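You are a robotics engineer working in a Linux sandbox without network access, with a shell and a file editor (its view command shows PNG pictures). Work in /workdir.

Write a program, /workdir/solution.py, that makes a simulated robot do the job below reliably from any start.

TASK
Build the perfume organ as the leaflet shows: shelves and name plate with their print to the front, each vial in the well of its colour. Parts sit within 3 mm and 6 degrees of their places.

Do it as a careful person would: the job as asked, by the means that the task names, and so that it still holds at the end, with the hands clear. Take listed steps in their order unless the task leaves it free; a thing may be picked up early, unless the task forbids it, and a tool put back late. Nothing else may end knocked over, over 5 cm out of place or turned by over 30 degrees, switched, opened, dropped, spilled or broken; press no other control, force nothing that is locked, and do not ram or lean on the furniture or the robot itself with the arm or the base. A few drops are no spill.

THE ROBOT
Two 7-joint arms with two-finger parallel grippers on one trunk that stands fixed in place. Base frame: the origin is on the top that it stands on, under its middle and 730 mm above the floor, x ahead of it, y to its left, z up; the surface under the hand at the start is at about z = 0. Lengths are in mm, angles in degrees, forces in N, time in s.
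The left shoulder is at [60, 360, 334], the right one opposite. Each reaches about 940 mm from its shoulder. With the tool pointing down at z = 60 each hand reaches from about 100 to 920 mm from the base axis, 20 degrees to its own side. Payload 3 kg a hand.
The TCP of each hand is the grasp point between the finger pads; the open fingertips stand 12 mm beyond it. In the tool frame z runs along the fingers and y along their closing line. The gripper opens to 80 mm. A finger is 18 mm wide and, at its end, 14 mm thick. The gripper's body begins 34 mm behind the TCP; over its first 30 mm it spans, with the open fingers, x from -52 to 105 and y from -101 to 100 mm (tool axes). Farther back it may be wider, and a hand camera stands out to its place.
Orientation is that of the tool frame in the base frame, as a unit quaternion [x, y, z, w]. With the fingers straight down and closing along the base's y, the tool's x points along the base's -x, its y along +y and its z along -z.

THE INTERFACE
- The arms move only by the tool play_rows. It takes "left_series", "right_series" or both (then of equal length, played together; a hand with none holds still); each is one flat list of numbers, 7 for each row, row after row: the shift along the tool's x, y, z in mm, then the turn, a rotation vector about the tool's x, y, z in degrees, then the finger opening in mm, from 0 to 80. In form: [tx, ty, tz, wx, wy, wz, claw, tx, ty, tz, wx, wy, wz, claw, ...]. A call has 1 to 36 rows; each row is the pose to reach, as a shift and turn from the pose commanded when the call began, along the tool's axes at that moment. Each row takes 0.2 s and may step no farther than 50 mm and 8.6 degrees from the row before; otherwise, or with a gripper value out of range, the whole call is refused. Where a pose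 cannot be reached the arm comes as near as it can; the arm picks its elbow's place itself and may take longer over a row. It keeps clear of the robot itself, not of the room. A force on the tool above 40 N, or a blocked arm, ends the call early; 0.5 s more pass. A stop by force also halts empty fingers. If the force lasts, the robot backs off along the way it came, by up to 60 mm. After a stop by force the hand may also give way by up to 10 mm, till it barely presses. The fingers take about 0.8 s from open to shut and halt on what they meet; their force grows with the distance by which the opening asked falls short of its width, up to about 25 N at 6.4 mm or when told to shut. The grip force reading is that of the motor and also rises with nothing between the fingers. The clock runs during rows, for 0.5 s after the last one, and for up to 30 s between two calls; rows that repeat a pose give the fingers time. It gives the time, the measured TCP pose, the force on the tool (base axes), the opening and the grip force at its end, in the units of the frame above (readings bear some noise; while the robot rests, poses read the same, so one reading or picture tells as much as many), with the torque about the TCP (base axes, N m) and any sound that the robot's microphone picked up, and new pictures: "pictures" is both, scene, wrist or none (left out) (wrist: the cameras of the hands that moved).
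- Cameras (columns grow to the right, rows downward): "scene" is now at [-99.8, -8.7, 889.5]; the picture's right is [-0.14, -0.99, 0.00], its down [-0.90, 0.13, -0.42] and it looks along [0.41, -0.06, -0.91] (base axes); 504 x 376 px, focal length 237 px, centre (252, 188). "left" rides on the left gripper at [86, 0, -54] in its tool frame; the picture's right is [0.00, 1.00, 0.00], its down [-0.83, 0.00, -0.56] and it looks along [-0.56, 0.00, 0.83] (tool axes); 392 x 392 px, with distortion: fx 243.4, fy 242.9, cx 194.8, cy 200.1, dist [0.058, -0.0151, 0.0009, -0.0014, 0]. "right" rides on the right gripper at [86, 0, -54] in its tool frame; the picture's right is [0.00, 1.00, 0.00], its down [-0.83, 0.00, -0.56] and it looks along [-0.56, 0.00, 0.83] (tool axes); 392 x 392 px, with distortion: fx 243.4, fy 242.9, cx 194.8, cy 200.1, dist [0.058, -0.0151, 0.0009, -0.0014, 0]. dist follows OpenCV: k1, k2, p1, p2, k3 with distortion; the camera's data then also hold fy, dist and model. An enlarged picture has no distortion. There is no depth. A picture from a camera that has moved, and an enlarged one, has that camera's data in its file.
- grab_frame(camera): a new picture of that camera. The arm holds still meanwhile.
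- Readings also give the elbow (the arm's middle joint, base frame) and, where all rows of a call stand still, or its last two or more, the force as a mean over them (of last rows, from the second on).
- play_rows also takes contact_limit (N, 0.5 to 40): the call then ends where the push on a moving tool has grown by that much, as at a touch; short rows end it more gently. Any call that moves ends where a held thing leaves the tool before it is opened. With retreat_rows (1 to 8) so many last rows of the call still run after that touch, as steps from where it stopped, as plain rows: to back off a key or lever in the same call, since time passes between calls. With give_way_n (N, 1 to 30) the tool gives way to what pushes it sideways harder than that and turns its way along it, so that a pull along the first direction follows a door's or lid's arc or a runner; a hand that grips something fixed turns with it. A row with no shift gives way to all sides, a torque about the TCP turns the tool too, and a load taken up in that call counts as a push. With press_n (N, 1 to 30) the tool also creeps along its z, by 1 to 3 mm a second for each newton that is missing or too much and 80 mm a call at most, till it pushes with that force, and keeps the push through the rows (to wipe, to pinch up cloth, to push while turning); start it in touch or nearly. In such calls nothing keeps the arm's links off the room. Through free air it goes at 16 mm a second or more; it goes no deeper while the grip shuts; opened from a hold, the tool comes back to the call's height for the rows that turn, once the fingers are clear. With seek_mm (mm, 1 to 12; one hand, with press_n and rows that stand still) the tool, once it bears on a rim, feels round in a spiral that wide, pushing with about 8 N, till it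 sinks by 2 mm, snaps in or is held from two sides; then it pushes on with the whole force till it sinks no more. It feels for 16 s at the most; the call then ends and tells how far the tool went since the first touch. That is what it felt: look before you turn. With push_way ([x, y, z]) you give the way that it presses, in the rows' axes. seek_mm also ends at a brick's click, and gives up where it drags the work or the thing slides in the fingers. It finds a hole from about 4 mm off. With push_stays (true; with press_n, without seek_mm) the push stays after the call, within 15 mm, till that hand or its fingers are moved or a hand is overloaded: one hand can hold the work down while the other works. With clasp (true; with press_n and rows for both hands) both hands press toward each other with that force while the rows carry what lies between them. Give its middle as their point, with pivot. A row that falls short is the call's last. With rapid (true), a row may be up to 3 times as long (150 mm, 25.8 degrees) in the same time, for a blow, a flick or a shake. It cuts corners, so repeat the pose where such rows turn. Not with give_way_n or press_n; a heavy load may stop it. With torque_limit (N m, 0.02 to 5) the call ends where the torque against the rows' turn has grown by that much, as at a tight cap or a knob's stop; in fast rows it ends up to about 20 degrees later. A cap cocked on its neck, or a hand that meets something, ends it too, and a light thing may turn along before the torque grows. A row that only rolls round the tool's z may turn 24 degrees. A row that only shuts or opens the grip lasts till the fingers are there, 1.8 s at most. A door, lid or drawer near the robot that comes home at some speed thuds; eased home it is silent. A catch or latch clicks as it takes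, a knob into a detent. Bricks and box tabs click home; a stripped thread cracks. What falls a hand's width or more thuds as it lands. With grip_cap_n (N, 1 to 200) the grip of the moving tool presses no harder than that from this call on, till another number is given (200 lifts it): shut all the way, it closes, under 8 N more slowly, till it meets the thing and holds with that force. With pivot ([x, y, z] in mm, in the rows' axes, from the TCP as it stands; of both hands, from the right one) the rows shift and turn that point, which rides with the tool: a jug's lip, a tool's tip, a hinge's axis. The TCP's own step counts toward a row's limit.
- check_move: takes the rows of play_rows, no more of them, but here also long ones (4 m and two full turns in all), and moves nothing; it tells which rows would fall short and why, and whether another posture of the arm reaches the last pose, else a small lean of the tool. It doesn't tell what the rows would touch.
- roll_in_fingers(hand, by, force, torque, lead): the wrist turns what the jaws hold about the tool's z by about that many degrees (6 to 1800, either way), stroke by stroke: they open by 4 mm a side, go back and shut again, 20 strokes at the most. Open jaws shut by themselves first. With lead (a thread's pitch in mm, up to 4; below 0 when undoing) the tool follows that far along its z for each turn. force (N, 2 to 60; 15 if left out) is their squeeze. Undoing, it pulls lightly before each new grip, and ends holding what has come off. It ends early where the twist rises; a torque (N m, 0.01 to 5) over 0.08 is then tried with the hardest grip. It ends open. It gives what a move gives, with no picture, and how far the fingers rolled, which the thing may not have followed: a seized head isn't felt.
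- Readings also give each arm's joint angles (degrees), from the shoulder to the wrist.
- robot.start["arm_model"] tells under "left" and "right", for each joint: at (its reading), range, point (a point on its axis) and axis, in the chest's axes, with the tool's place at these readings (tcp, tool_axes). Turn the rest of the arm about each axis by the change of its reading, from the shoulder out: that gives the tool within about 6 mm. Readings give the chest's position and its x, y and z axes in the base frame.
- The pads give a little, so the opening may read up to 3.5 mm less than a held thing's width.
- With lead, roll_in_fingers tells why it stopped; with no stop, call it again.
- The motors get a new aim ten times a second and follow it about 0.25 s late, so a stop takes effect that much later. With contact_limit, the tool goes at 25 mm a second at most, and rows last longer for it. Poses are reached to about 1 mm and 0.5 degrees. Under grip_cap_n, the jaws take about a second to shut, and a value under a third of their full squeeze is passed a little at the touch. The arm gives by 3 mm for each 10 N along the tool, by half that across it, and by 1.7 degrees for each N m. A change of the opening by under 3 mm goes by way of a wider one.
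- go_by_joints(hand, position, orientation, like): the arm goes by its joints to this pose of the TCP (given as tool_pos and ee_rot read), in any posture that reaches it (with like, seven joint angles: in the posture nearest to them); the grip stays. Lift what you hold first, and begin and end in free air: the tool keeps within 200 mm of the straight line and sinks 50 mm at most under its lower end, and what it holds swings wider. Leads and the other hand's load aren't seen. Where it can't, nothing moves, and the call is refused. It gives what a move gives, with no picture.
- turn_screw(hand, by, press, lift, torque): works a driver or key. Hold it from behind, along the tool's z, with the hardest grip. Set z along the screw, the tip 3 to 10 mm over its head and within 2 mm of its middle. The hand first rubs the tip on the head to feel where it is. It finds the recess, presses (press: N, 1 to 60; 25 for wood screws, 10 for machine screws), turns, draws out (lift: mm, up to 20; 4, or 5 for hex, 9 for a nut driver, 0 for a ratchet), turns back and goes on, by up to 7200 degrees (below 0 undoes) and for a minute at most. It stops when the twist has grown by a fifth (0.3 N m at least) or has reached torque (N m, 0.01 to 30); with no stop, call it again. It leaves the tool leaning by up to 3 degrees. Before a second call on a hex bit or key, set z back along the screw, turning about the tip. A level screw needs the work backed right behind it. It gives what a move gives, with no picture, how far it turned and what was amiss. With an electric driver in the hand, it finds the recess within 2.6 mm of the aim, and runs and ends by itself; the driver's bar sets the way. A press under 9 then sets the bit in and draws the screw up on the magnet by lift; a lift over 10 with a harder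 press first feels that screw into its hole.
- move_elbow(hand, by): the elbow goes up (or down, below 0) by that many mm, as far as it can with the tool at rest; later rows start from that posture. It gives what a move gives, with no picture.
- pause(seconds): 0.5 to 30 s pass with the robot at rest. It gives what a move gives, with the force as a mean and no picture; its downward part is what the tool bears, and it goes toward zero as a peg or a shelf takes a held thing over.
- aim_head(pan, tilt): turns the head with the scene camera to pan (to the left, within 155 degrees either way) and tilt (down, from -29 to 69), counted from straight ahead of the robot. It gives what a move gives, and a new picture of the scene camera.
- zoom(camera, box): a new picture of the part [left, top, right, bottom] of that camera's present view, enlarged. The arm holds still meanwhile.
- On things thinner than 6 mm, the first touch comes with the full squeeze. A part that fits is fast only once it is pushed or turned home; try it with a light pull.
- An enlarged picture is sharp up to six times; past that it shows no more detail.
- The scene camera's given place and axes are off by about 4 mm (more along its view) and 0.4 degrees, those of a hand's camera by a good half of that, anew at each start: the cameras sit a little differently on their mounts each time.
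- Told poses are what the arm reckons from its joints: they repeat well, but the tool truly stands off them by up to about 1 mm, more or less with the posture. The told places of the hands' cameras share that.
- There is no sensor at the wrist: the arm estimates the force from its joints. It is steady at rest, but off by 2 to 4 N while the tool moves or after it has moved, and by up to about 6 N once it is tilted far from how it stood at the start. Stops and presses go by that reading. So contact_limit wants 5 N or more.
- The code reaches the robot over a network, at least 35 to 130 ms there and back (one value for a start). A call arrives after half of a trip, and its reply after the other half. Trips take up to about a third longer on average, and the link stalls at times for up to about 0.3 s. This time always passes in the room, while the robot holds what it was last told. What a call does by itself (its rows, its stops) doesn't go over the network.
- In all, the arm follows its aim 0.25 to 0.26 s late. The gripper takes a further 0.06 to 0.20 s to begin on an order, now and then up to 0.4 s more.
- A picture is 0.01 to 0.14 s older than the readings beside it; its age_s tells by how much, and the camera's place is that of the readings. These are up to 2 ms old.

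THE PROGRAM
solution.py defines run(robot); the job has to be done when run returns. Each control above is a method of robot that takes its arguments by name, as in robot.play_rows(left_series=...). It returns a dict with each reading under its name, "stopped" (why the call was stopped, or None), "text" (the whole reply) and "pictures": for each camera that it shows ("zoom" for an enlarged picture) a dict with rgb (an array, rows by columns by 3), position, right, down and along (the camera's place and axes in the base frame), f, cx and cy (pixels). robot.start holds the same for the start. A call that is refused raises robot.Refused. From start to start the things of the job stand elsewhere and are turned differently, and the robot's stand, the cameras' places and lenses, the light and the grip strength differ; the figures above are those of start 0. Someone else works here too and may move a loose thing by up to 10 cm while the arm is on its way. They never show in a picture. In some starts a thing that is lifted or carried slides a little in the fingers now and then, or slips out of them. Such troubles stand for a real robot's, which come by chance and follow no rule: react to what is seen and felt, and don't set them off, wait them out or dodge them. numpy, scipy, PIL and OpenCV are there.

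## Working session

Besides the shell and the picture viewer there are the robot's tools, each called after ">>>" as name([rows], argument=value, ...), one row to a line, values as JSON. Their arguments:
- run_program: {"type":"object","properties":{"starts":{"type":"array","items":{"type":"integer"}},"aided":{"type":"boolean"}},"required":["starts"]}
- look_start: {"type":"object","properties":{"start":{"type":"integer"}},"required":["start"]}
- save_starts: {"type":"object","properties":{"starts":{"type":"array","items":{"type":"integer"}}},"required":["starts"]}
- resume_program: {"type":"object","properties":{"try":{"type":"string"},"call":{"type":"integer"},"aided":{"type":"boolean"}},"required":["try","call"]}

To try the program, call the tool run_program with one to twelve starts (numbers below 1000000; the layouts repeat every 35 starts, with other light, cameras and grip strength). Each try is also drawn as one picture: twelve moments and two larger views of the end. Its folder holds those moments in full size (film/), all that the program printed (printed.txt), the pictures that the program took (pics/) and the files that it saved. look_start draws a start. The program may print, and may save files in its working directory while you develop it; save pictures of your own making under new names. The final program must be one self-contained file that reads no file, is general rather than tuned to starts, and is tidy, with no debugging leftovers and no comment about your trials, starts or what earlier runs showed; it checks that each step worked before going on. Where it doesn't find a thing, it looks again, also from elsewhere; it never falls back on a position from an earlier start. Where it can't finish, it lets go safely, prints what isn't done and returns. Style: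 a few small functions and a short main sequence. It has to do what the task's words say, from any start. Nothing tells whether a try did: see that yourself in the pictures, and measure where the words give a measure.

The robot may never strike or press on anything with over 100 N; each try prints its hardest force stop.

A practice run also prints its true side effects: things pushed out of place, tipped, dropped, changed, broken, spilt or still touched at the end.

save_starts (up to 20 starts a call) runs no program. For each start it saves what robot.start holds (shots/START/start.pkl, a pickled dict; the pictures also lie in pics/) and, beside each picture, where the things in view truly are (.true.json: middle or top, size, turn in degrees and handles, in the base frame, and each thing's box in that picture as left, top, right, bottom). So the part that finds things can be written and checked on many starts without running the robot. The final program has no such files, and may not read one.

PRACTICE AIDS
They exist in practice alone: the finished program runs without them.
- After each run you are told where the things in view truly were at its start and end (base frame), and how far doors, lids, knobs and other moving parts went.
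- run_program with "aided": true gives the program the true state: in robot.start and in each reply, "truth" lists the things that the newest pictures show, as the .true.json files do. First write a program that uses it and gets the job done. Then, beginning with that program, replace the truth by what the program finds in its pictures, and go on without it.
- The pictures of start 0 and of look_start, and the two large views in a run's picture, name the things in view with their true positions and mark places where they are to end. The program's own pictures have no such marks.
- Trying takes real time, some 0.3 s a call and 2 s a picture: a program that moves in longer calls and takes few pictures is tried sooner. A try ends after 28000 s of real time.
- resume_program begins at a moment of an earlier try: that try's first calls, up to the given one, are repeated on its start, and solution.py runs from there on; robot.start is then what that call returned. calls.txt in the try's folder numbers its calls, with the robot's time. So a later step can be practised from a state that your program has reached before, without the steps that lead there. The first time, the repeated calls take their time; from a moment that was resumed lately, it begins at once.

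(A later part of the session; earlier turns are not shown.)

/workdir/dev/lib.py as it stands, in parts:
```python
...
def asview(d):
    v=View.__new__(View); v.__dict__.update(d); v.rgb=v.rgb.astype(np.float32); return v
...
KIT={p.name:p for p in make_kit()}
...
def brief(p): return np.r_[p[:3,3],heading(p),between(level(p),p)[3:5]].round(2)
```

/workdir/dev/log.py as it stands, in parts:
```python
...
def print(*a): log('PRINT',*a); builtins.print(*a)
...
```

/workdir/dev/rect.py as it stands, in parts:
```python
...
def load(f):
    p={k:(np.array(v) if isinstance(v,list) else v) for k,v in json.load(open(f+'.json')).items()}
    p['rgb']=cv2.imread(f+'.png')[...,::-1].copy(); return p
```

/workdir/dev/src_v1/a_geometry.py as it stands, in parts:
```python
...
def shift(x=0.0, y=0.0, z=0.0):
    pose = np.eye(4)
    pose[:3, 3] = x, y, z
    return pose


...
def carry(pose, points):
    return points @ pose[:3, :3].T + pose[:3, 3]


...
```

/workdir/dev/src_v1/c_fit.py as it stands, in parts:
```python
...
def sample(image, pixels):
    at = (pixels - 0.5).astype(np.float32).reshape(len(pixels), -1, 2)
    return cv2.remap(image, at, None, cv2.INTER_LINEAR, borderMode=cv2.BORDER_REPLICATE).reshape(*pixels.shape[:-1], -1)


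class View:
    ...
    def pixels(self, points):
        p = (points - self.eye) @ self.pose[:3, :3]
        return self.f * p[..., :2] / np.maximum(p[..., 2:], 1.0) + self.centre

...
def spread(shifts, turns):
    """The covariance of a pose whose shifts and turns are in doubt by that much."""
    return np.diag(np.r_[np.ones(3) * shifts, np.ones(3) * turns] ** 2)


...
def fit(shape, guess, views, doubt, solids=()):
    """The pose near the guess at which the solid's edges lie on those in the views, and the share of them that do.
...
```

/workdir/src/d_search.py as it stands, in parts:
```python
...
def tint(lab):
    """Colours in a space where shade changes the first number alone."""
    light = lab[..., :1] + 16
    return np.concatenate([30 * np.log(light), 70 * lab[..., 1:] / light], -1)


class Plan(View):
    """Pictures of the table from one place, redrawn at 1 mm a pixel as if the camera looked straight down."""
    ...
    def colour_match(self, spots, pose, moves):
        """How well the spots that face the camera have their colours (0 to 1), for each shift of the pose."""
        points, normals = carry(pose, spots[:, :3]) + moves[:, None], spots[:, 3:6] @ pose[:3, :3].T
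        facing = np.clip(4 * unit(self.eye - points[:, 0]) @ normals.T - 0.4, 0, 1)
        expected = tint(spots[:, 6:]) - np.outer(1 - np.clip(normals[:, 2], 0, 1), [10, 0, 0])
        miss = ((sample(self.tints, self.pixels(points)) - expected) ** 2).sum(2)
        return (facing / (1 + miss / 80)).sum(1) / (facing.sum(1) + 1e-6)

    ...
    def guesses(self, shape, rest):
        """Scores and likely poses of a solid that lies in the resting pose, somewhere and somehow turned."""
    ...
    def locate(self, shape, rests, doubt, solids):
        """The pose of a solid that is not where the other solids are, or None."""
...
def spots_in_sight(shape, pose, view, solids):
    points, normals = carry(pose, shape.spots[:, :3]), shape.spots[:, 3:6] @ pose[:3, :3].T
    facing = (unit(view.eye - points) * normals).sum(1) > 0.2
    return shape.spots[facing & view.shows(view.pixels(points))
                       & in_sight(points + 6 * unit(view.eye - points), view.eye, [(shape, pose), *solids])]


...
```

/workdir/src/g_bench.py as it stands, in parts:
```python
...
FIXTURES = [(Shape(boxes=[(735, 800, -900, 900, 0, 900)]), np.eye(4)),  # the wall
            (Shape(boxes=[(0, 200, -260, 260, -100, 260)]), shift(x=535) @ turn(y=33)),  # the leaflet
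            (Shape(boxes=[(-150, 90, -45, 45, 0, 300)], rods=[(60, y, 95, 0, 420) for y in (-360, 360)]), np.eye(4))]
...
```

```bash
cd /workdir && ls runs/021_start15 | tr '\n' ' ' | cut -c1-2500; echo; grep -n "purple" runs/021_start15/log.txt | sed 's/stops so far.*//' | cut -c1-200 | head -50
```

```text
calls.txt film film.png fit001.jpg fit001.pkl fit002.jpg fit002.pkl fit003.jpg fit003.pkl fit004.jpg fit004.pkl fit005.jpg fit005.pkl fit006.jpg fit006.pkl fit007.jpg fit007.pkl fit008.jpg fit008.pkl fit009.jpg fit009.pkl fit010.jpg fit010.pkl fit011.jpg fit011.pkl fit012.jpg fit012.pkl fit013.jpg fit013.pkl fit014.jpg fit014.pkl fit015.jpg fit015.pkl fit016.jpg fit016.pkl fit017.jpg fit017.pkl fit018.jpg fit018.pkl fit019.jpg fit019.pkl fit020.jpg fit020.pkl fit021.jpg fit021.pkl fit022.jpg fit022.pkl fit023.jpg fit023.pkl fit024.jpg fit024.pkl fit025.jpg fit025.pkl fit026.jpg fit026.pkl fit027.jpg fit027.pkl fit028.jpg fit028.pkl fit029.jpg fit029.pkl fit030.jpg fit030.pkl fit031.jpg fit031.pkl fit032.jpg fit032.pkl fit033.jpg fit033.pkl fit034.jpg fit034.pkl fit035.jpg fit035.pkl fit036.jpg fit036.pkl fit037.jpg fit037.pkl fit038.jpg fit038.pkl fit039.jpg fit039.pkl fit040.jpg fit040.pkl fit041.jpg fit041.pkl fit042.jpg fit042.pkl fit043.jpg fit043.pkl fit044.jpg fit044.pkl fit045.jpg fit045.pkl fit046.jpg fit046.pkl fit047.jpg fit047.pkl fit048.jpg fit048.pkl fit049.jpg fit049.pkl fit050.jpg fit050.pkl fit051.jpg fit051.pkl fit052.jpg fit052.pkl fit053.jpg fit053.pkl fit054.jpg fit054.pkl fit055.jpg fit055.pkl fit056.jpg fit056.pkl fit057.jpg fit057.pkl fit058.jpg fit058.pkl fit059.jpg fit059.pkl fit060.jpg fit060.pkl fit061.jpg fit061.pkl fit062.jpg fit062.pkl fit063.jpg fit063.pkl fit064.jpg fit064.pkl fit065.jpg fit065.pkl fit066.jpg fit066.pkl fit067.jpg fit067.pkl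 fit068.jpg fit068.pkl fit069.jpg fit069.pkl fit070.jpg fit070.pkl fit071.jpg fit071.pkl fit072.jpg fit072.pkl fit073.jpg fit073.pkl fit074.jpg fit074.pkl fit075.jpg fit075.pkl fit076.jpg fit076.pkl fit077.jpg fit077.pkl fit078.jpg fit078.pkl fit079.jpg fit079.pkl fit080.jpg fit080.pkl fit081.jpg fit081.pkl log.txt pics plan1.jpg plan1.pkl plan10.jpg plan10.pkl plan11.jpg plan11.pkl plan12.jpg plan12.pkl plan2.jpg plan2.pkl plan3.jpg plan3.pkl plan4.jpg plan4.pkl plan5.jpg plan5.pkl plan6.jpg plan6.pkl plan7.jpg plan7.pkl plan8.jpg plan8.pkl plan9.jpg plan9.pkl printed.txt solution.py state121.pkl state15.pkl state153.pkl state185.pkl state221.pkl state253.pkl state285.pkl state318.pkl state347.pkl state353.pkl state368.pkl state372.pkl state376.pkl state380.pkl state384.pkl state388.pkl state392.pkl state396.pkl state400.pkl state49.pkl state87.pkl 

16:  46   12 #15   seen purple vial [ 270.7 -304.3    7.7  -90.     0.8] False
305: 725  393 #318 install purple vial
306: 725  393 #318 route purple vial
314: 760  411 #331   fit 79 purple vial 0.95 d [ 0.01  0.25  1.66 -0.6  -0.36 -0.02] at [ 270.9 -304.3    9.3  -88.8    0.1]
315: 760  411 #331 pick left purple vial
317: 763  412 #334   fit 80 purple vial 0.96 d [ 0.03 -0.69  0.39  0.   -0.05 -0.  ] at [ 270.2 -304.4    9.7  -88.8    0.1]
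329: 796  426 #347   NOTE purple vial [436.5 360.7 166.6 -16.2   0.2] False
330: 796  426 #347 install purple vial
335: 812  431 #353   NOTE purple vial [440.  359.  167.5 -16.2   0. ] False
336: 812  431 #353 install purple vial
342: 846  447 #358   fit 81 purple vial 0.56 d [-0.51  0.05  1.18  0.01  0.12 -0.  ] at [ 209.7 -120.1   29.1   45.1    0.3]
348: 874  463 #368   NOTE purple vial None False
349: 874  463 #368 install purple vial
350: 874  463 #368 PRINT the purple vial is not to be seen
352: 883  463 #372   NOTE purple vial None False
353: 883  463 #372 install purple vial
354: 883  463 #372 PRINT the purple vial is not to be seen
356: 892  463 #376   NOTE purple vial None False
357: 892  463 #376 install purple vial
358: 892  463 #376 PRINT the purple vial is not to be seen
360: 902  463 #380   NOTE purple vial None False
361: 902  463 #380 install purple vial
362: 902  463 #380 PRINT the purple vial is not to be seen
364: 911  463 #384   NOTE purple vial None False
365: 911  463 #384 install purple vial
366: 911  463 #384 PRINT the purple vial is not to be seen
368: 920  463 #388   NOTE purple vial None False
369: 920  463 #388 install purple vial
370: 920  463 #388 PRINT the purple vial is not to be seen
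372: 928  463 #392   NOTE purple vial None False
373: 928  463 #392 install purple vial
374: 928  463 #392 PRINT the purple vial is not to be seen
376: 937  463 #396   NOTE purple vial None False
377: 937  463 #396 install purple vial
378: 937  463 #396 PRINT the purple vial is not to be seen
380: 946  463 #400   NOTE purple vial None False
381: 946  463 #400 install purple vial
382: 946  463 #400 PRINT the purple vial is not to be seen
383: 946  463 #400 PRINT not done: ['purple vial', 'white vial', 'black vial', 'red vial', 'blue vial', 'name plate']
```

View /workdir/runs/021_start15/plan4.jpg

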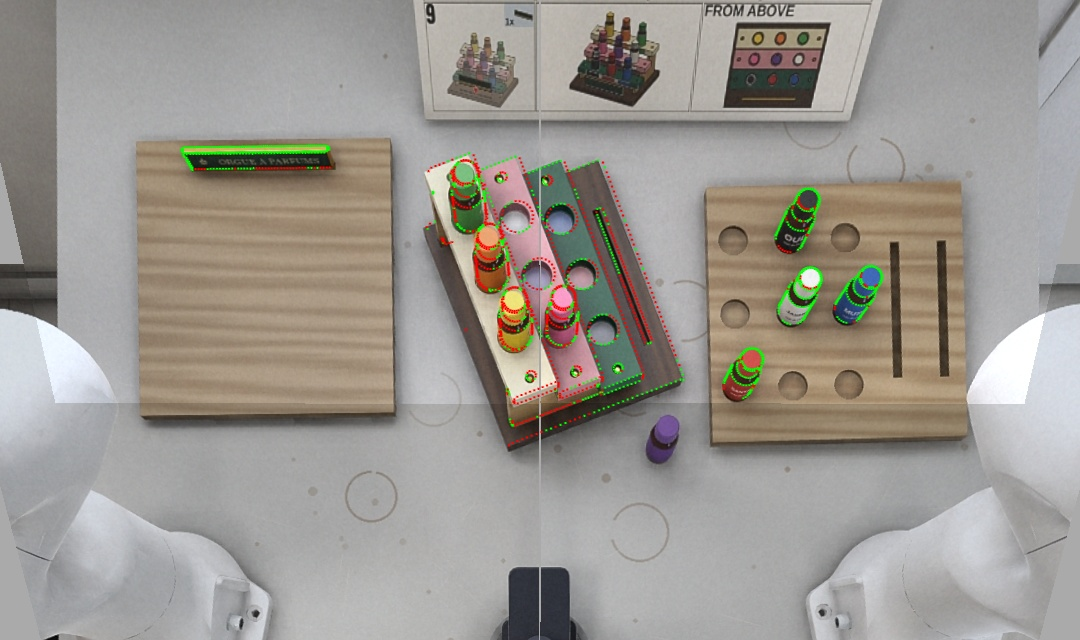

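```bash
cd /workdir && cat dev/lib.py dev/sheet.py dev/feas3.py dev/t14.py
```

```text
import glob,pickle,sys,time
for f in sorted(glob.glob('/workdir/src/*.py')): exec(compile(open(f).read(),f,'exec'))
sys.path.insert(0,'/workdir/dev')
from rect import tile
np.set_printoptions(suppress=True,precision=2,linewidth=170)
def draw(view,items,solids=(),k=2,gain=1.0):
    im=cv2.resize(np.clip(view.rgb*gain,0,255).astype(np.uint8),None,fx=k,fy=k,interpolation=cv2.INTER_CUBIC)
    for shape,pose in items:
        s=Scan(shape,pose,view,[x for x in list(items)+list(solids) if x[1] is not pose],0)
        if not len(s.at): continue
        o,c=s.nearest_edges()
        for p,oo,cc in zip(s.at,o,c):
            cv2.circle(im,tuple(np.rint((p*k-.5)*4).astype(int)),4,(0,255,0) if abs(oo)<1.3 and cc>.3 else (255,0,0),-1,cv2.LINE_AA,2)
    return im
NAMES={'cream':'cream','pink':'rose','green':'teal'}
def true_pose(t):
    n=t['name']; h=t['size'][2]
    return shift(*t['centre'])@turn(z=t['yaw'])@shift(z=-h/2)
def true_shape(t):
    n=t['name']
    if 'base' in n: return base_shape()
    if 'side' in n: return side_shape()
    if 'shelf' in n: return shelf_shape(NAMES[n.split()[0]])
    if 'vial' in n: return vial_shape(n.split()[0])
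    if 'plate' in n: return plate_shape()
def asview(d):
    v=View.__new__(View); v.__dict__.update(d); v.rgb=v.rgb.astype(np.float32); return v
def moved(v,C):
    w=asview(dict(v.__dict__)); w.pose=v.pose@C; return w
KIT={p.name:p for p in make_kit()}
def replay(run,k):
    d=pickle.load(open(f'/workdir/runs/{run}/fit{k:03d}.pkl','rb'))
    d['views']=[asview(v) for v in d['views']]; d['shape']=KIT[d['name']].shape
    d['solids']=[(KIT[n].shape,p) for n,p in d['others']]+([(hand_shape(d['hand'][0]),d['hand'][1])] if d['hand'] else [])
    return d
def brief(p): return np.r_[p[:3,3],heading(p),between(level(p),p)[3:5]].round(2)
import sys,cv2,numpy as np
r=sys.argv[1]; ims=[cv2.imread(f'/workdir/runs/{r}/fit{int(k):03d}.jpg') for k in sys.argv[2:]]
P=[]
for im in ims:
    w=588 if im.shape[0]==588 else 756
    P+=[im[:,i:i+w] for i in range(0,im.shape[1],w)]
P=[cv2.resize(p,None,fx=500/max(p.shape),fy=500/max(p.shape),interpolation=cv2.INTER_AREA) for p in P]
c=3 if len(P)>4 else 2
M=np.zeros((-(-len(P)//c)*500,c*500,3),np.uint8)
for k,p in enumerate(P): M[k//c*500:k//c*500+p.shape[0],k%c*500:k%c*500+p.shape[1]]=p
cv2.imwrite('/workdir/dev/m.png',M)
from lib import *
class Fake:
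    def __init__(s,start): s.start=start
    def check_move(s,**k): return dict(text='every row is in reach')
    def aim_head(s,**k): return s.start
start=pickle.load(open('/workdir/shots/0/start.pkl','rb'))
def follow(arm,way,**k):
    for p in way: arm.joints,_=arm.chain.solve(p,arm.joints,6)
    arm.aim=arm.pose=way[-1]
Arm.follow=follow
for s in map(int,sys.argv[1:]):
    S=pickle.load(open(f'/workdir/runs/010_start{s}/S.pkl','rb')); b=Bench(Fake(start))
    for a in b.arms: b.travel(a,a.rest)
    V=[View(p) for p in S['survey']]; b.head.enlarge=lambda pose,pts,m: V[int(pts[0,1]<-10)]
    t=time.time(); b.survey(); out=['%.0fs'%(time.time()-t)]
    pose=b.base.pose; ex=pose[0,3]-np.clip(pose[0,3],305,425-45*max(0,pose[1,0]))
    if abs(ex)>10:
        sl=shift(x=-ex-15*np.sign(ex)); c=b.choose(b.base,b.rate(b.base,pose),sl@pose); out.append(f'slide {sl[0,3]:.0f} {c and c[0].name}'); b.base.pose=sl@pose
    for p in b.parts[1:]:
        for k in range(3):
            t=time.time()
            try: arm,g,spot=b.route(p)
            except Trouble as e: out.append(f'{e} {time.time()-t:.0f}s'); break
            if spot is not None or time.time()-t>5: out.append(f'{p.name} {arm.name[0]}{p.grips.index(g)} {spot is not None and brief(spot)[[0,1,3]]} {time.time()-t:.0f}s')
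            b.travel(arm,shift(z=85)@(p.goal if spot is None else spot)@g.pose)
            if spot is None: break
            p.pose=spot
        p.pose=p.seat; p.done=True
    print(s,brief(pose)[[0,1,3]],'; '.join(out),flush=True)
from lib import *
G=pickle.load(open('surveyed.pkl','rb'))
LEAF=[(Shape(boxes=[(545,900,-260,260,-10,300)]),np.eye(4))]
_j=Plan.judge; J=[]
def judge(self,shape,guess,doubt,solids):
    m,pose=_j(self,shape,guess,doubt,solids); h=hue_match(shape,pose,[self],solids)
    sp=spots_in_sight(shape,pose,self,solids); c=self.colour_match(sp,pose,np.zeros((1,3)))[0] if len(sp) else 0
    J.append((m,pose,m-h-c,c,h)); return m,pose
Plan.judge=judge
for s in map(int,sys.argv[1:]):
    S=pickle.load(open(f'/workdir/runs/010_start{s}/S.pkl','rb')); plan=Plan([View(p) for p in S['survey']])
    solids=list(LEAF); t=time.time(); out=[]
    order=sorted(G[s],key=lambda g:['base','shelf','vial','side','plate'].index(g[0].split()[-1]))
    for n,p in order:
        shape=true_shape(dict(name=n)); J.clear()
        doubt=spread((3,3,5),(12,4,2)) if 'shelf' in n else spread((3,3,4),(1,1,2))
        pose=plan.locate(shape,[shift(z=0 if 'base' in n else 8)],doubt,solids)
        if pose is None: out.append(f'{n} NOT FOUND'); continue
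        solids.append((shape,pose))
        q=min([q for m,q in G[s] if m==n],key=lambda q:norm((q-pose)[:3,3])); e=between(q,pose)
        if 'vial' in n: e[5]=0
        best=max(J,key=lambda j:j[0]); other=max([j[0] for j in J if norm((j[1]-pose)[:2,3])>15 or abs(wrap(heading(j[1])-heading(pose)))>15]+[0])
        out.append('%s %.0f,%.0f° [%.2f %.2f %.2f] +%.2f'%(n.split()[0][:3]+n.split()[-1][0],norm(e[:3]),norm(e[3:]),*best[2:],best[0]-other))
    print(s,'%.0fs'%(time.time()-t),'; '.join(o for o in out if o[3]!='v' or float(o.split()[2][1:])<.75 or float(o.split()[3])<.6 or float(o.split()[1].split(',')[0])>4))
```

```bash
cd /workdir/dev && cat > t15.py <<'EOF'
from lib import *
d=pickle.load(open('/workdir/runs/021_start15/plan4.pkl','rb'))
plan=Plan([asview(v) for v in d['views']])
solids=[(KIT[n].shape,p[0]) for n,p in d['after'].items() if p[0] is not None]+FIXTURES
part=KIT['purple vial']
print(d['before']['purple vial'])
G=sorted(plan.guesses(part.shape,part.rests[0]),key=lambda g:-g[0])
for s,g in G[:8]: print(round(s,2),brief(g))
_j=Plan.judge
def judge(self,shape,guess,doubt,solids):
    pose,share=fit(shape,guess,[self],doubt,solids)
    sp=spots_in_sight(shape,pose,self,solids); c=self.colour_match(sp,pose,np.zeros((1,3)))[0] if len(sp) else 0
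    print('judge',brief(guess),brief(pose),round(share,2),round(c,2),len(sp))
    return _j(self,shape,guess,doubt,solids)
Plan.judge=judge
print(plan.locate(part.shape,part.rests,spread((3,3,1.5),(1.5,1.5,2)),solids))
pose=shift(211,-119,0)
sp=spots_in_sight(part.shape,pose,plan,solids)
print(np.c_[sp[:,:3],tint(sp[:,6:]),sample(plan.tints,plan.pixels(carry(pose,sp[:,:3])))])
EOF
python3 t15.py; sed -n 316,347p ../runs/021_start15/log.txt | sed 's/stops so far.*//' | cut -c1-220; python3 sheet.py 021_start15 79 80 81
```

```text
(array([[   0.71,   -0.7 ,   -0.  ,  210.75],
       [   0.7 ,    0.71,   -0.  , -119.34],
       [   0.  ,   -0.  ,    1.  ,    7.7 ],
       [   0.  ,    0.  ,    0.  ,    1.  ]]), False, None)
0.97 [ 205. -117.    8.  -90.    0.    0.]
0.92 [ 208. -117.    8.  -90.    0.    0.]
0.79 [ 205. -120.    8.  -90.    0.    0.]
0.78 [ 343. -303.    8.  -90.    0.    0.]
0.78 [ 202. -117.    8.  -90.    0.    0.]
0.76 [ 208. -120.    8.  -90.    0.    0.]
0.75 [ 205. -114.    8.  -90.    0.    0.]
0.69 [ 202. -114.    8.  -90.    0.    0.]
judge [ 205. -117.    8.  -90.    0.    0.] [ 205.9  -117.45    7.83  -90.     -0.26    0.03] 0.95 0.33 10
judge [ 184. -111.    8.  -90.    0.    0.] [ 182.21 -108.44    7.79  -90.      0.53   -0.02] 0.47 0.1 10
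judge [ 214. -123.    8.  -90.    0.    0.] [ 206.66 -117.74    6.94  -90.      0.14   -0.11] 0.95 0.33 10
None
[[ -4.5   -4.5   68.   119.67  38.89 -46.67 121.48  33.36 -39.3 ]
 [ -4.5    4.5   68.   119.67  38.89 -46.67 121.72  32.97 -39.13]
 [  4.5   -4.5   68.   119.67  38.89 -46.67 121.83  26.6  -31.76]
 [  4.5    4.5   68.   119.67  38.89 -46.67 122.24  30.07 -35.49]
 [ -7.46   7.46  60.   119.67  38.89 -46.67 116.08  31.48 -35.66]
 [-10.55   0.    60.   119.67  38.89 -46.67 116.54  32.65 -38.63]
 [ -9.69   9.69  36.   119.67  38.89 -46.67 108.12  25.44 -22.72]
 [-13.7    0.    36.   119.67  38.89 -46.67 109.7   28.51 -27.39]
 [ -9.19   9.19  46.5  107.51  17.5   17.5  102.15  18.82   4.9 ]
 [-13.     0.    46.5  107.51  17.5   17.5  100.74  19.56  -0.98]]
 762  412 #333     l 2  [271.1, -304.9, 117.2] gap 34.0 F [1.3, 0.8, 0.9]  err [ 0.3 -0.4 -0.1]
 763  412 #334   fit 80 purple vial 0.96 d [ 0.03 -0.69  0.39  0.   -0.05 -0.  ] at [ 270.2 -304.4    9.7  -88.8    0.1]
 765  414 #335     l 5  [269.8, -304.7, 86.9] gap 34.0 F [0.9, 2.0, 1.6]  err [-0.3 -0.3  0.2]
 767  416 #336     l 7 {'contact_limit': 7} [270.7, -304.4, 72.3] gap 34.0 F [0.8, 2.3, -0.1]  err [ 0.5  0.  -0.4]
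 769  417 #337     l 2  [270.7, -304.3, 72.3] gap 19.6 F [0.8, 2.6, 0.1]  err [ 0.3  0.1 -0.2]
 773  419 #338     l 7  [270.7, -304.6, 103.3] gap 19.7 F [-1.0, 1.4, 0.8]  err [ 0.1 -0.2  0.9]
 773  419 #338 set_down left
 775  419 #339   check: left hand would fall short: row 5 (row 5: the arm would meet the other arm; short by 13.0 mm and 0.0 degrees; another posture of the arm reaches the last pose)
 776  419 #340   check: left hand would fall short: row 5, 6 (row 5: the arm would meet the other arm; short by 10.0 mm and 0.0 degrees; another posture of the arm reaches the last pose)
 778  419 #341   check: left hand would fall short: row 5, 6, 7 (row 5: the arm would meet the other arm; short by 8.0 mm and 0.0 degrees; another posture of the arm reaches the last pose)
 778  419 #341 PRINT the left arm finds no way
 778  419 #341 survey 2
 791  426 #343     l 24  [436.6, 361.4, 229.2] gap 19.6 F [-0.3, 1.3, -1.4]  err [-3.4  1.4 -0.8]
 796  426 #347   NOTE purple vial [436.5 360.7 166.6 -16.2   0.2] False
 796  426 #347 install purple vial
 796  426 #347 put left
 797  426 #347 PRINT the left arm finds no way
 797  426 #347 survey 3
 807  431 #349     l 2  [440.0, 359.6, 230.1] gap 19.6 F [-0.5, 1.7, -0.8]  err [ 0.  -0.4  0.1]
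 812  431 #353   NOTE purple vial [440.  359.  167.5 -16.2   0. ] False
 812  431 #353 install purple vial
 812  431 #353 put left
 814  431 #353 PRINT the left arm finds no way
 814  431 #353 let_go left
 822  431 #354 set_down left
 845  447 #357     l 24  [208.7, -118.9, 90.6] gap 19.5 F [2.5, 0.9, -0.2]  err [-0.8  0.8 -2. ]
 846  447 #358   fit 81 purple vial 0.56 d [-0.51  0.05  1.18  0.01  0.12 -0.  ] at [ 209.7 -120.1   29.1   45.1    0.3]
 853  450 #359     l 18 {'contact_limit': 5} [210.4, -118.9, 69.1] gap 19.5 F [1.2, 1.1, -0.1] stopped in row 13 (left hand): touch err [ 0.6  0.6 11.7]
 854  451 #360     l 2  [210.3, -118.9, 69.1] gap 34.4 F [1.0, 0.9, -0.5]  err [-0.1  0.   0. ]
 856  453 #361     l 6  [210.1, -119.3, 98.9] gap 34.4 F [0.1, 0.7, -1.0]  err [-0.1 -0.4 -0.2]
 856  453 #361 survey 4
 868  463 #364     l 20  [221.5, 800.2, 420.3] gap 34.4 F [1.4, 2.1, -1.5]  err [1.5 0.2 0.3]
```

View /workdir/dev/m.png

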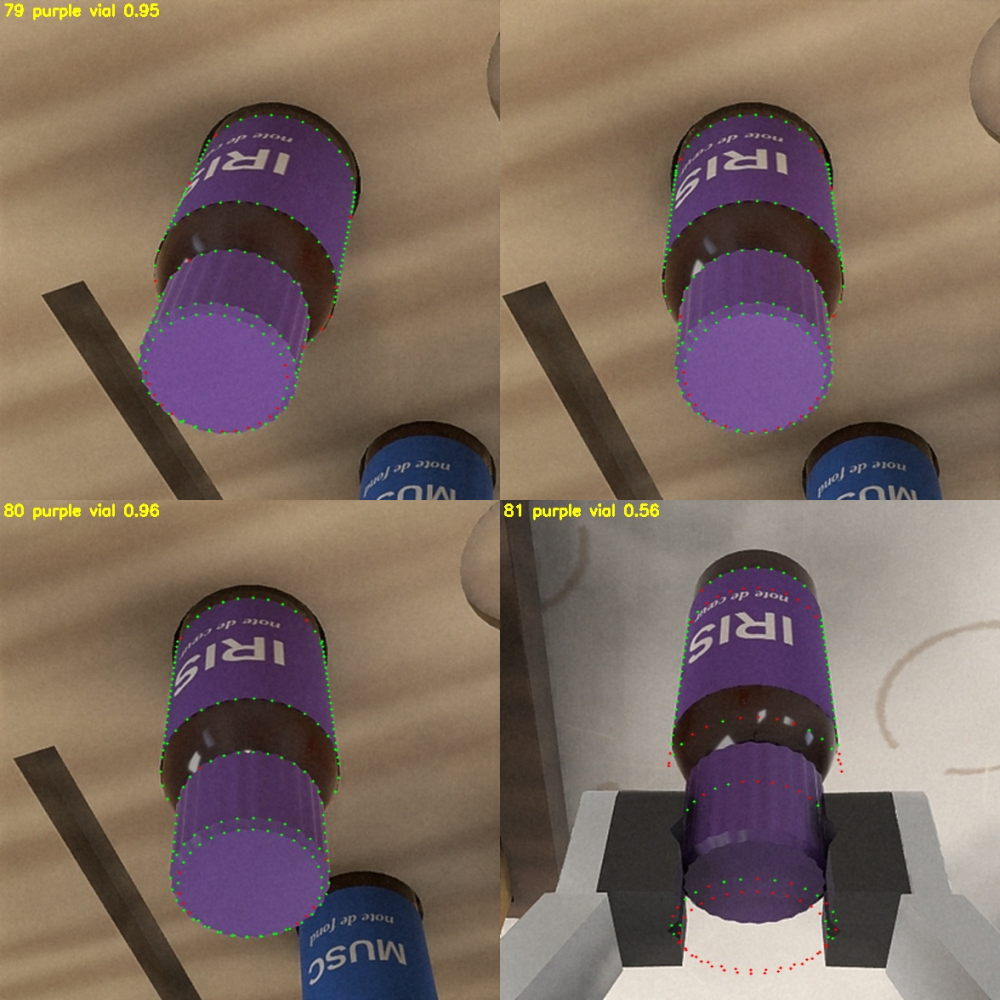

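```bash
cd /workdir && python3 - <<'EOF'
import json,glob
for s in range(20):
    fs=glob.glob(f'shots/{s}/**/*scene*.true.json',recursive=True)
    t=json.load(open(fs[0])); t=t if isinstance(t,list) else t.get('things',t)
    o=[]
    for x in t:
        if any(k in x['name'] for k in('base','tray','plate')): o.append('%s %s %s'%(x['name'][:12],[round(v) for v in (x.get('centre') or x.get('middle') or x.get('top'))[:2]],round(x.get('yaw',0))))
    print(s,'; '.join(o))
EOF
sed -n 17,40p runs/021_start6/log.txt | sed 's/stops so far.*//' | cut -c1-200; cat runs/021_start6/printed.txt | tail -20 | cut -c1-300
```

```text
0 organ base [382, -19] -92; name plate [485, 280] -90
1 organ base [375, -14] -91; name plate [485, 290] -88
2 organ base [390, -15] -90; name plate [488, 265] -90
3 organ base [339, -41] 1; name plate [488, 265] -90
4 organ base [380, -10] -90; name plate [482, 270] -87
5 organ base [414, -9] 95; name plate [488, 265] -90
6 organ base [211, 8] -82; name plate [467, 321] -81
7 organ base [321, -7] 83; name plate [487, 265] -91
8 organ base [317, -22] -167; name plate [488, 265] -90
9 organ base [380, -10] -90; name plate [486, 264] -91
10 organ base [388, 6] -83; name plate [471, 275] -100
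11 organ base [313, 2] 1; name plate [482, 248] -94
12 organ base [416, -28] -85; name plate [477, 264] -88
13 organ base [407, -1] -94; name plate [488, 265] -90
14 organ base [398, 3] -87; name plate [488, 265] -90
15 organ base [351, -14] 21; name plate [487, 270] -89
16 organ base [338, -16] 174; name plate [482, 287] -89
17 organ base [301, -27] 80; name plate [488, 265] -90
18 organ base [327, 9] 84; name plate [482, 283] -90
19 organ base [405, -9] -92; name plate [489, 264] -90
  49   14 #15   seen white vial [ 357.1 -225.     8.1  -90.     0.2] False
  49   14 #15   seen black vial [ 426.6 -220.4    8.   -90.     2.4] False
  49   14 #15   seen red vial [ 282.8 -173.     7.6  -90.     0.9] False
  49   14 #15   seen blue vial [ 360.  -279.7    7.9  -90.     0.7] False
  49   14 #15   seen name plate [471.1 328.2   4.6 -81.    0.5] False
  82   44 #19     r 28  [217.0, 12.1, 44.5] gap 79.9 F [3.5, 1.0, 1.2]  err [ 2.1 -0.4 -1.3]
  85   46 #20     r 11 {'contact_limit': 6} [216.6, 12.6, 28.2] gap 79.9 F [1.3, 0.4, 2.9] stopped in row 9 (right hand): touch err [1.7 0.1 7.4]
  90   49 #21     r 30 {'press_n': 25} [218.8, 13.4, 28.5] gap 79.9 F [2.8, 0.5, 0.9] 
  93   51 #22     r 6  [219.1, 13.1, 58.2] gap 79.9 F [1.8, 0.3, 0.2] 
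  93   51 #22 survey 2
 100   57 #24     r 28  [220.0, -800.3, 419.0] gap 79.9 F [1.3, 0.1, -0.8] 
 106   57 #28 install left side
 106   57 #28 route left side
 112   57 #30   -> right [  0.    33.    75.   -15.69  15.69  89.  ] 
 121   70 #33     r 13  [394.8, -336.6, 163.9] gap 79.9 F [1.7, 1.4, 0.9] 
 124   72 #36     r 3  [397.4, -407.0, 164.3] gap 79.9 F [0.9, 2.7, -0.3] 
 126   72 #37   fit 1 left side 0.91 d [ 4.56 -8.6   0.59 -0.73  0.21  0.11] at [ 354.7 -378.2    4.3  -87.4    0.5]
 126   72 #37 pick right left side
 128   74 #39     r 3  [404.3, -376.2, 121.0] gap 24.0 F [2.0, 0.7, -0.7] 
 129   74 #40   fit 2 left side 0.90 d [ 0.73  0.53  0.15  0.2  -0.27 -0.05] at [ 355.2 -378.9    4.4  -87.5    0.3]
 130   76 #41     r 5  [393.5, -376.9, 92.4] gap 24.0 F [2.2, 1.4, -0.2] 
 133   78 #42     r 7 {'contact_limit': 7} [389.0, -377.8, 79.3] gap 24.0 F [2.2, 1.1, 0.0] 
 135   79 #43     r 2  [389.0, -377.8, 79.3] gap 7.3 F [2.2, 1.0, 0.1] 
 138   81 #44     r 7  [389.3, -377.8, 109.0] gap 7.3 F [1.2, 0.5, -1.9] 
no hand can bring the teal shelf to its place
no hand can bring the teal shelf to its place
no hand can bring the teal shelf to its place
no hand can bring the teal shelf to its place
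no hand can bring the teal shelf to its place
no hand can bring the teal shelf to its place
no hand can bring the teal shelf to its place
no hand can bring the teal shelf to its place
no hand can bring the teal shelf to its place
no hand can bring the teal shelf to its place
no hand can bring the teal shelf to its place
no hand can bring the teal shelf to its place
not done: ['teal shelf', 'yellow vial', 'orange vial', 'green vial', 'pink vial', 'purple vial', 'white vial', 'black vial', 'red vial', 'blue vial', 'name plate']
```

View /workdir/runs/021_start6/plan1.jpg

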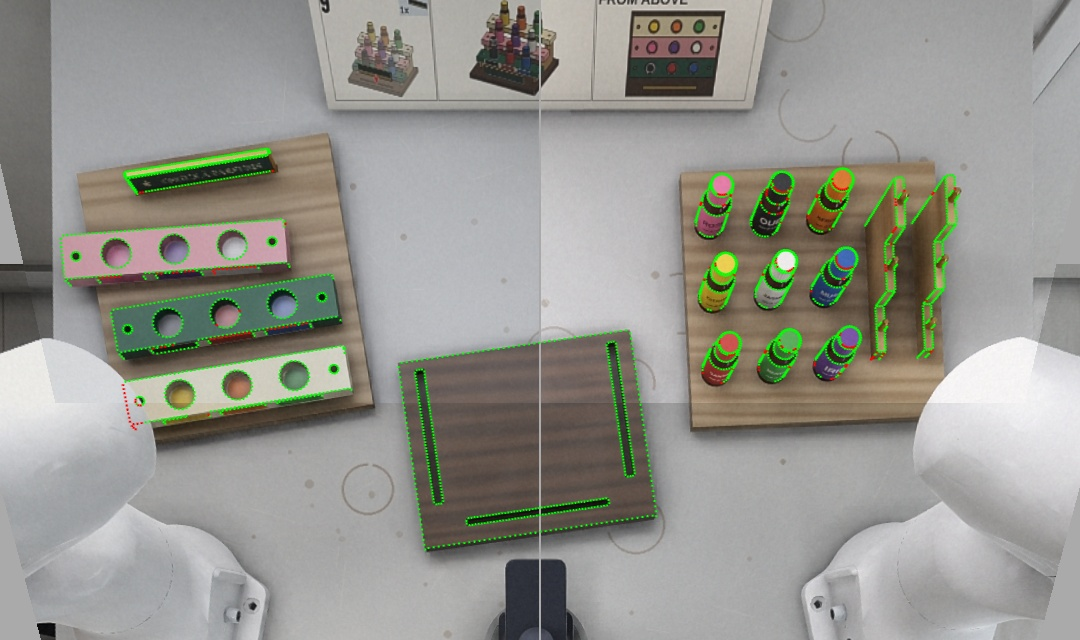

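```bash
cd /workdir && ls runs/021_start6/film && python3 -c "
import cv2
im=cv2.imread('runs/021_start6/film.png'); print(im.shape)"; grep -n "check:" runs/021_start6/log.txt | sed 's/stops so far.*//' | cut -c1-220 | head -12; sed -n '/install teal/,+12p' runs/021_start6/log.txt | sed 's/stops so far.*//' | cut -c1-200 | head -16
```

```text
00_0s.png
01_13s.png
02_49s.png
03_70s.png
04_87s.png
05_105s.png
06_118s.png
07_141s.png
08_167s.png
09_198s.png
10_237s.png
11_268s.png
(1000, 1280, 3)
 398  216 #162 install teal shelf
 398  216 #162 route teal shelf
 399  216 #162 PRINT no hand can bring the teal shelf to its place
 399  216 #162 survey 3
 408  224 #164     r 27  [220.8, -800.3, 418.5] gap 41.9 F [2.8, 1.0, -0.1] 
 413  224 #168 install teal shelf
 413  224 #168 route teal shelf
 414  224 #168 PRINT no hand can bring the teal shelf to its place
 414  224 #168 survey 4
 423  224 #172 install teal shelf
 423  224 #172 route teal shelf
 424  224 #172 PRINT no hand can bring the teal shelf to its place
 424  224 #172 survey 5
 434  224 #176 install teal shelf
 434  224 #176 route teal shelf
 435  224 #176 PRINT no hand can bring the teal shelf to its place
```

View /workdir/runs/021_start6/film.png

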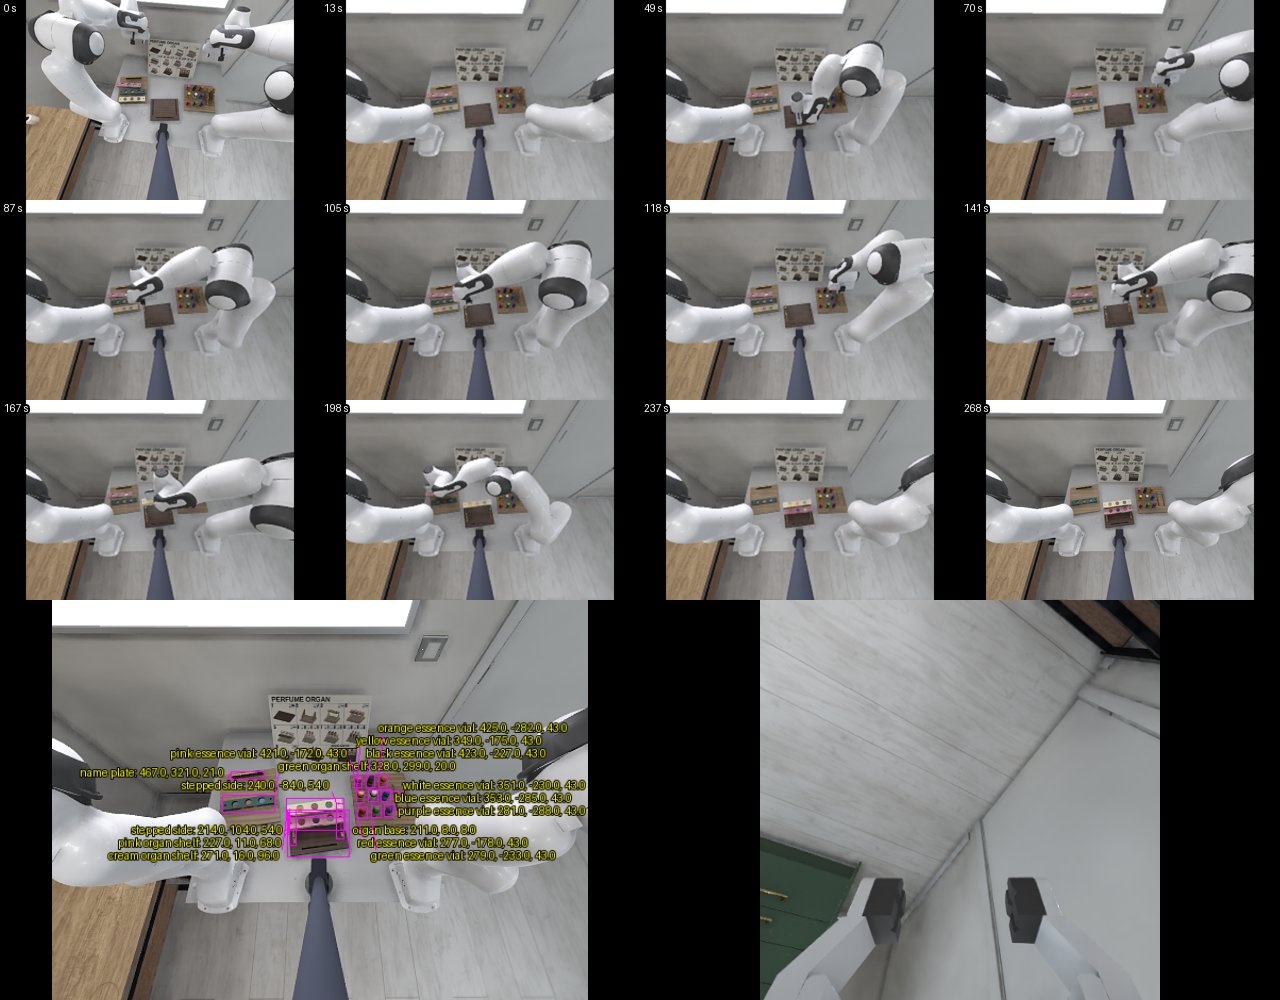

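```bash
cd /workdir && python3 - <<'EOF'
import cv2,json,glob,numpy as np
a=cv2.imread('runs/021_start6/film/01_13s.png'); print(a.shape)
h,w=a.shape[:2]
c=cv2.resize(a[int(h*.5):int(h*.9),int(w*.38):int(w*.66)],None,fx=4,fy=4,interpolation=cv2.INTER_CUBIC)
# wrist pictures that show the pole
best=[]
for f in glob.glob('runs/0*/pics/*.json'):
    try: d=json.load(open(f))
    except: continue
    if 'position' not in d or d['position'][2]>800: continue
    R=np.array([d['right'],d['down'],d['along']]); 
    im=f[:-5]+'.png'
    for P in ([20,0,60],):
        p=R@(np.array(P)-d['position'])
        if p[2]>0:
            u=d['f']*p[:2]/p[2]+[d['cx'],d['cy']]
            if (u>40).all() and (u<350).all(): best.append((d['f'],im,u.round()))
best.sort(key=lambda b:b[0]); print(len(best),best[:8])
ims=[cv2.resize(cv2.imread(b[1]),(600,600)) for b in best[:2]]
cv2.imwrite('dev/m.png',np.hstack([cv2.resize(c,(c.shape[1]*600//c.shape[0],600))]+ims))
EOF
```

```text
(400, 640, 3)
3 [(348.2, 'runs/018_start1/pics/076_zoom.png', array([115., 295.])), (348.4, 'runs/021_start6/pics/059_zoom.png', array([279., 257.])), (349.3, 'runs/021_start6/pics/098_zoom.png', array([ 80., 254.]))]
```

View /workdir/dev/m.png

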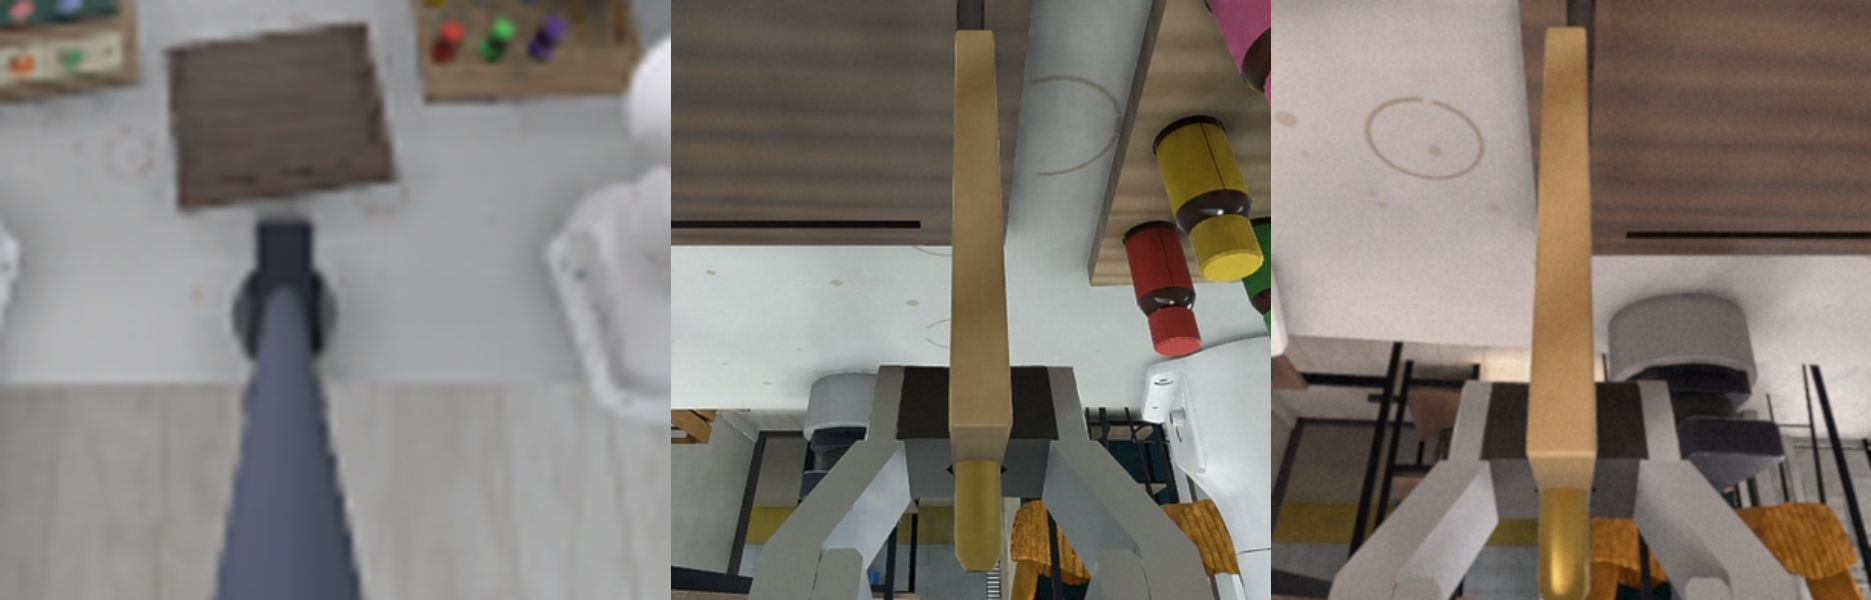

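```bash
cd /workdir && python3 - <<'EOF'
import json,numpy as np,pickle
d=json.load(open('runs/021_start6/pics/098_zoom.json')); R=np.array([d['right'],d['down'],d['along']]); P=np.array(d['position'])
ray=lambda u,v:np.array([((u-1271)*392/600-d['cx'])/d['f'],(v*392/600-d['cy'])/d['f'],1])@R
eye=pickle.load(open('runs/021_start6/plan1.pkl','rb'))['views'][0]['pose'][:3,3]; print(eye,P)
for name,uv in dict(top=(1735,457),bot=(1735,422)).items():
    r=ray(*uv)
    for x in (60,70,80): t=(x-P[0])/r[0]; q=P+t*r; print(name,q.round(), 'plan x',round(eye[0]+(q[0]-eye[0])*eye[2]/(eye[2]-q[2])))
r=ray(1678,294); print('foot front',(P-P[2]/r[2]*r).round())
r=ray(1678,362); x=(P-P[2]/ray(1678,294)[2]*ray(1678,294))[0]; print('foot top',(P+(x-P[0])/r[0]*r).round())
for s in (6,15): print(pickle.load(open(f'runs/021_start{s}/plan1.pkl','rb'))['views'][0]['pose'][:3,3])
EOF
```

```text
[-96.4   0.  892. ] [370.6 -65.7 173.7]
top [  60. -204.  102.] plan x 80
top [  70. -200.  105.] plan x 92
top [  80. -195.  107.] plan x 104
bot [  60. -208.   83.] plan x 76
bot [  70. -203.   86.] plan x 88
bot [  80. -199.   88.] plan x 99
foot front [  63. -182.    0.]
foot top [  63. -176.   48.]
[-96.4   0.  892. ]
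[-9.64e+01 -1.00e-01  8.92e+02]
```

```bash
cd /workdir && python3 - <<'EOF'
import json,numpy as np,pickle
d=json.load(open('runs/021_start6/pics/059_zoom.json')); R=np.array([d['right'],d['down'],d['along']]); P=np.array(d['position'])
ray=lambda u,v:np.array([((u-1271)*392/600-d['cx'])/d['f'],(v*392/600-d['cy'])/d['f'],1])@R
eye=np.array([-96.4,0,892]); print(P)
for name,uv in dict(top=(1735,457),bot=(1735,422),side=(1785,440)).items():
    r=ray(*uv)
    for x in (60,70,80): t=(x-P[0])/r[0]; q=P+t*r; print(name,q.round(), 'plan x',round(eye[0]+(q[0]-eye[0])*eye[2]/(eye[2]-q[2])))
r=ray(1678,294); print('foot front',(P-P[2]/r[2]*r).round())
r=ray(1678,362); x=(P-P[2]/ray(1678,294)[2]*ray(1678,294))[0]; print('foot top',(P+(x-P[0])/r[0]*r).round())
EOF
```

```text
[346.  127.  172.5]
top [ 60.  -0. 107.] plan x 81
top [ 70.   4. 109.] plan x 93
top [ 80.   9. 112.] plan x 105
bot [60. -3. 89.] plan x 77
bot [70.  1. 92.] plan x 89
bot [80.  6. 95.] plan x 101
side [ 60. -30.  97.] plan x 79
side [ 70. -25. 100.] plan x 91
side [ 80. -19. 103.] plan x 103
foot front [39. 12.  0.]
foot top [39. 18. 48.]
```

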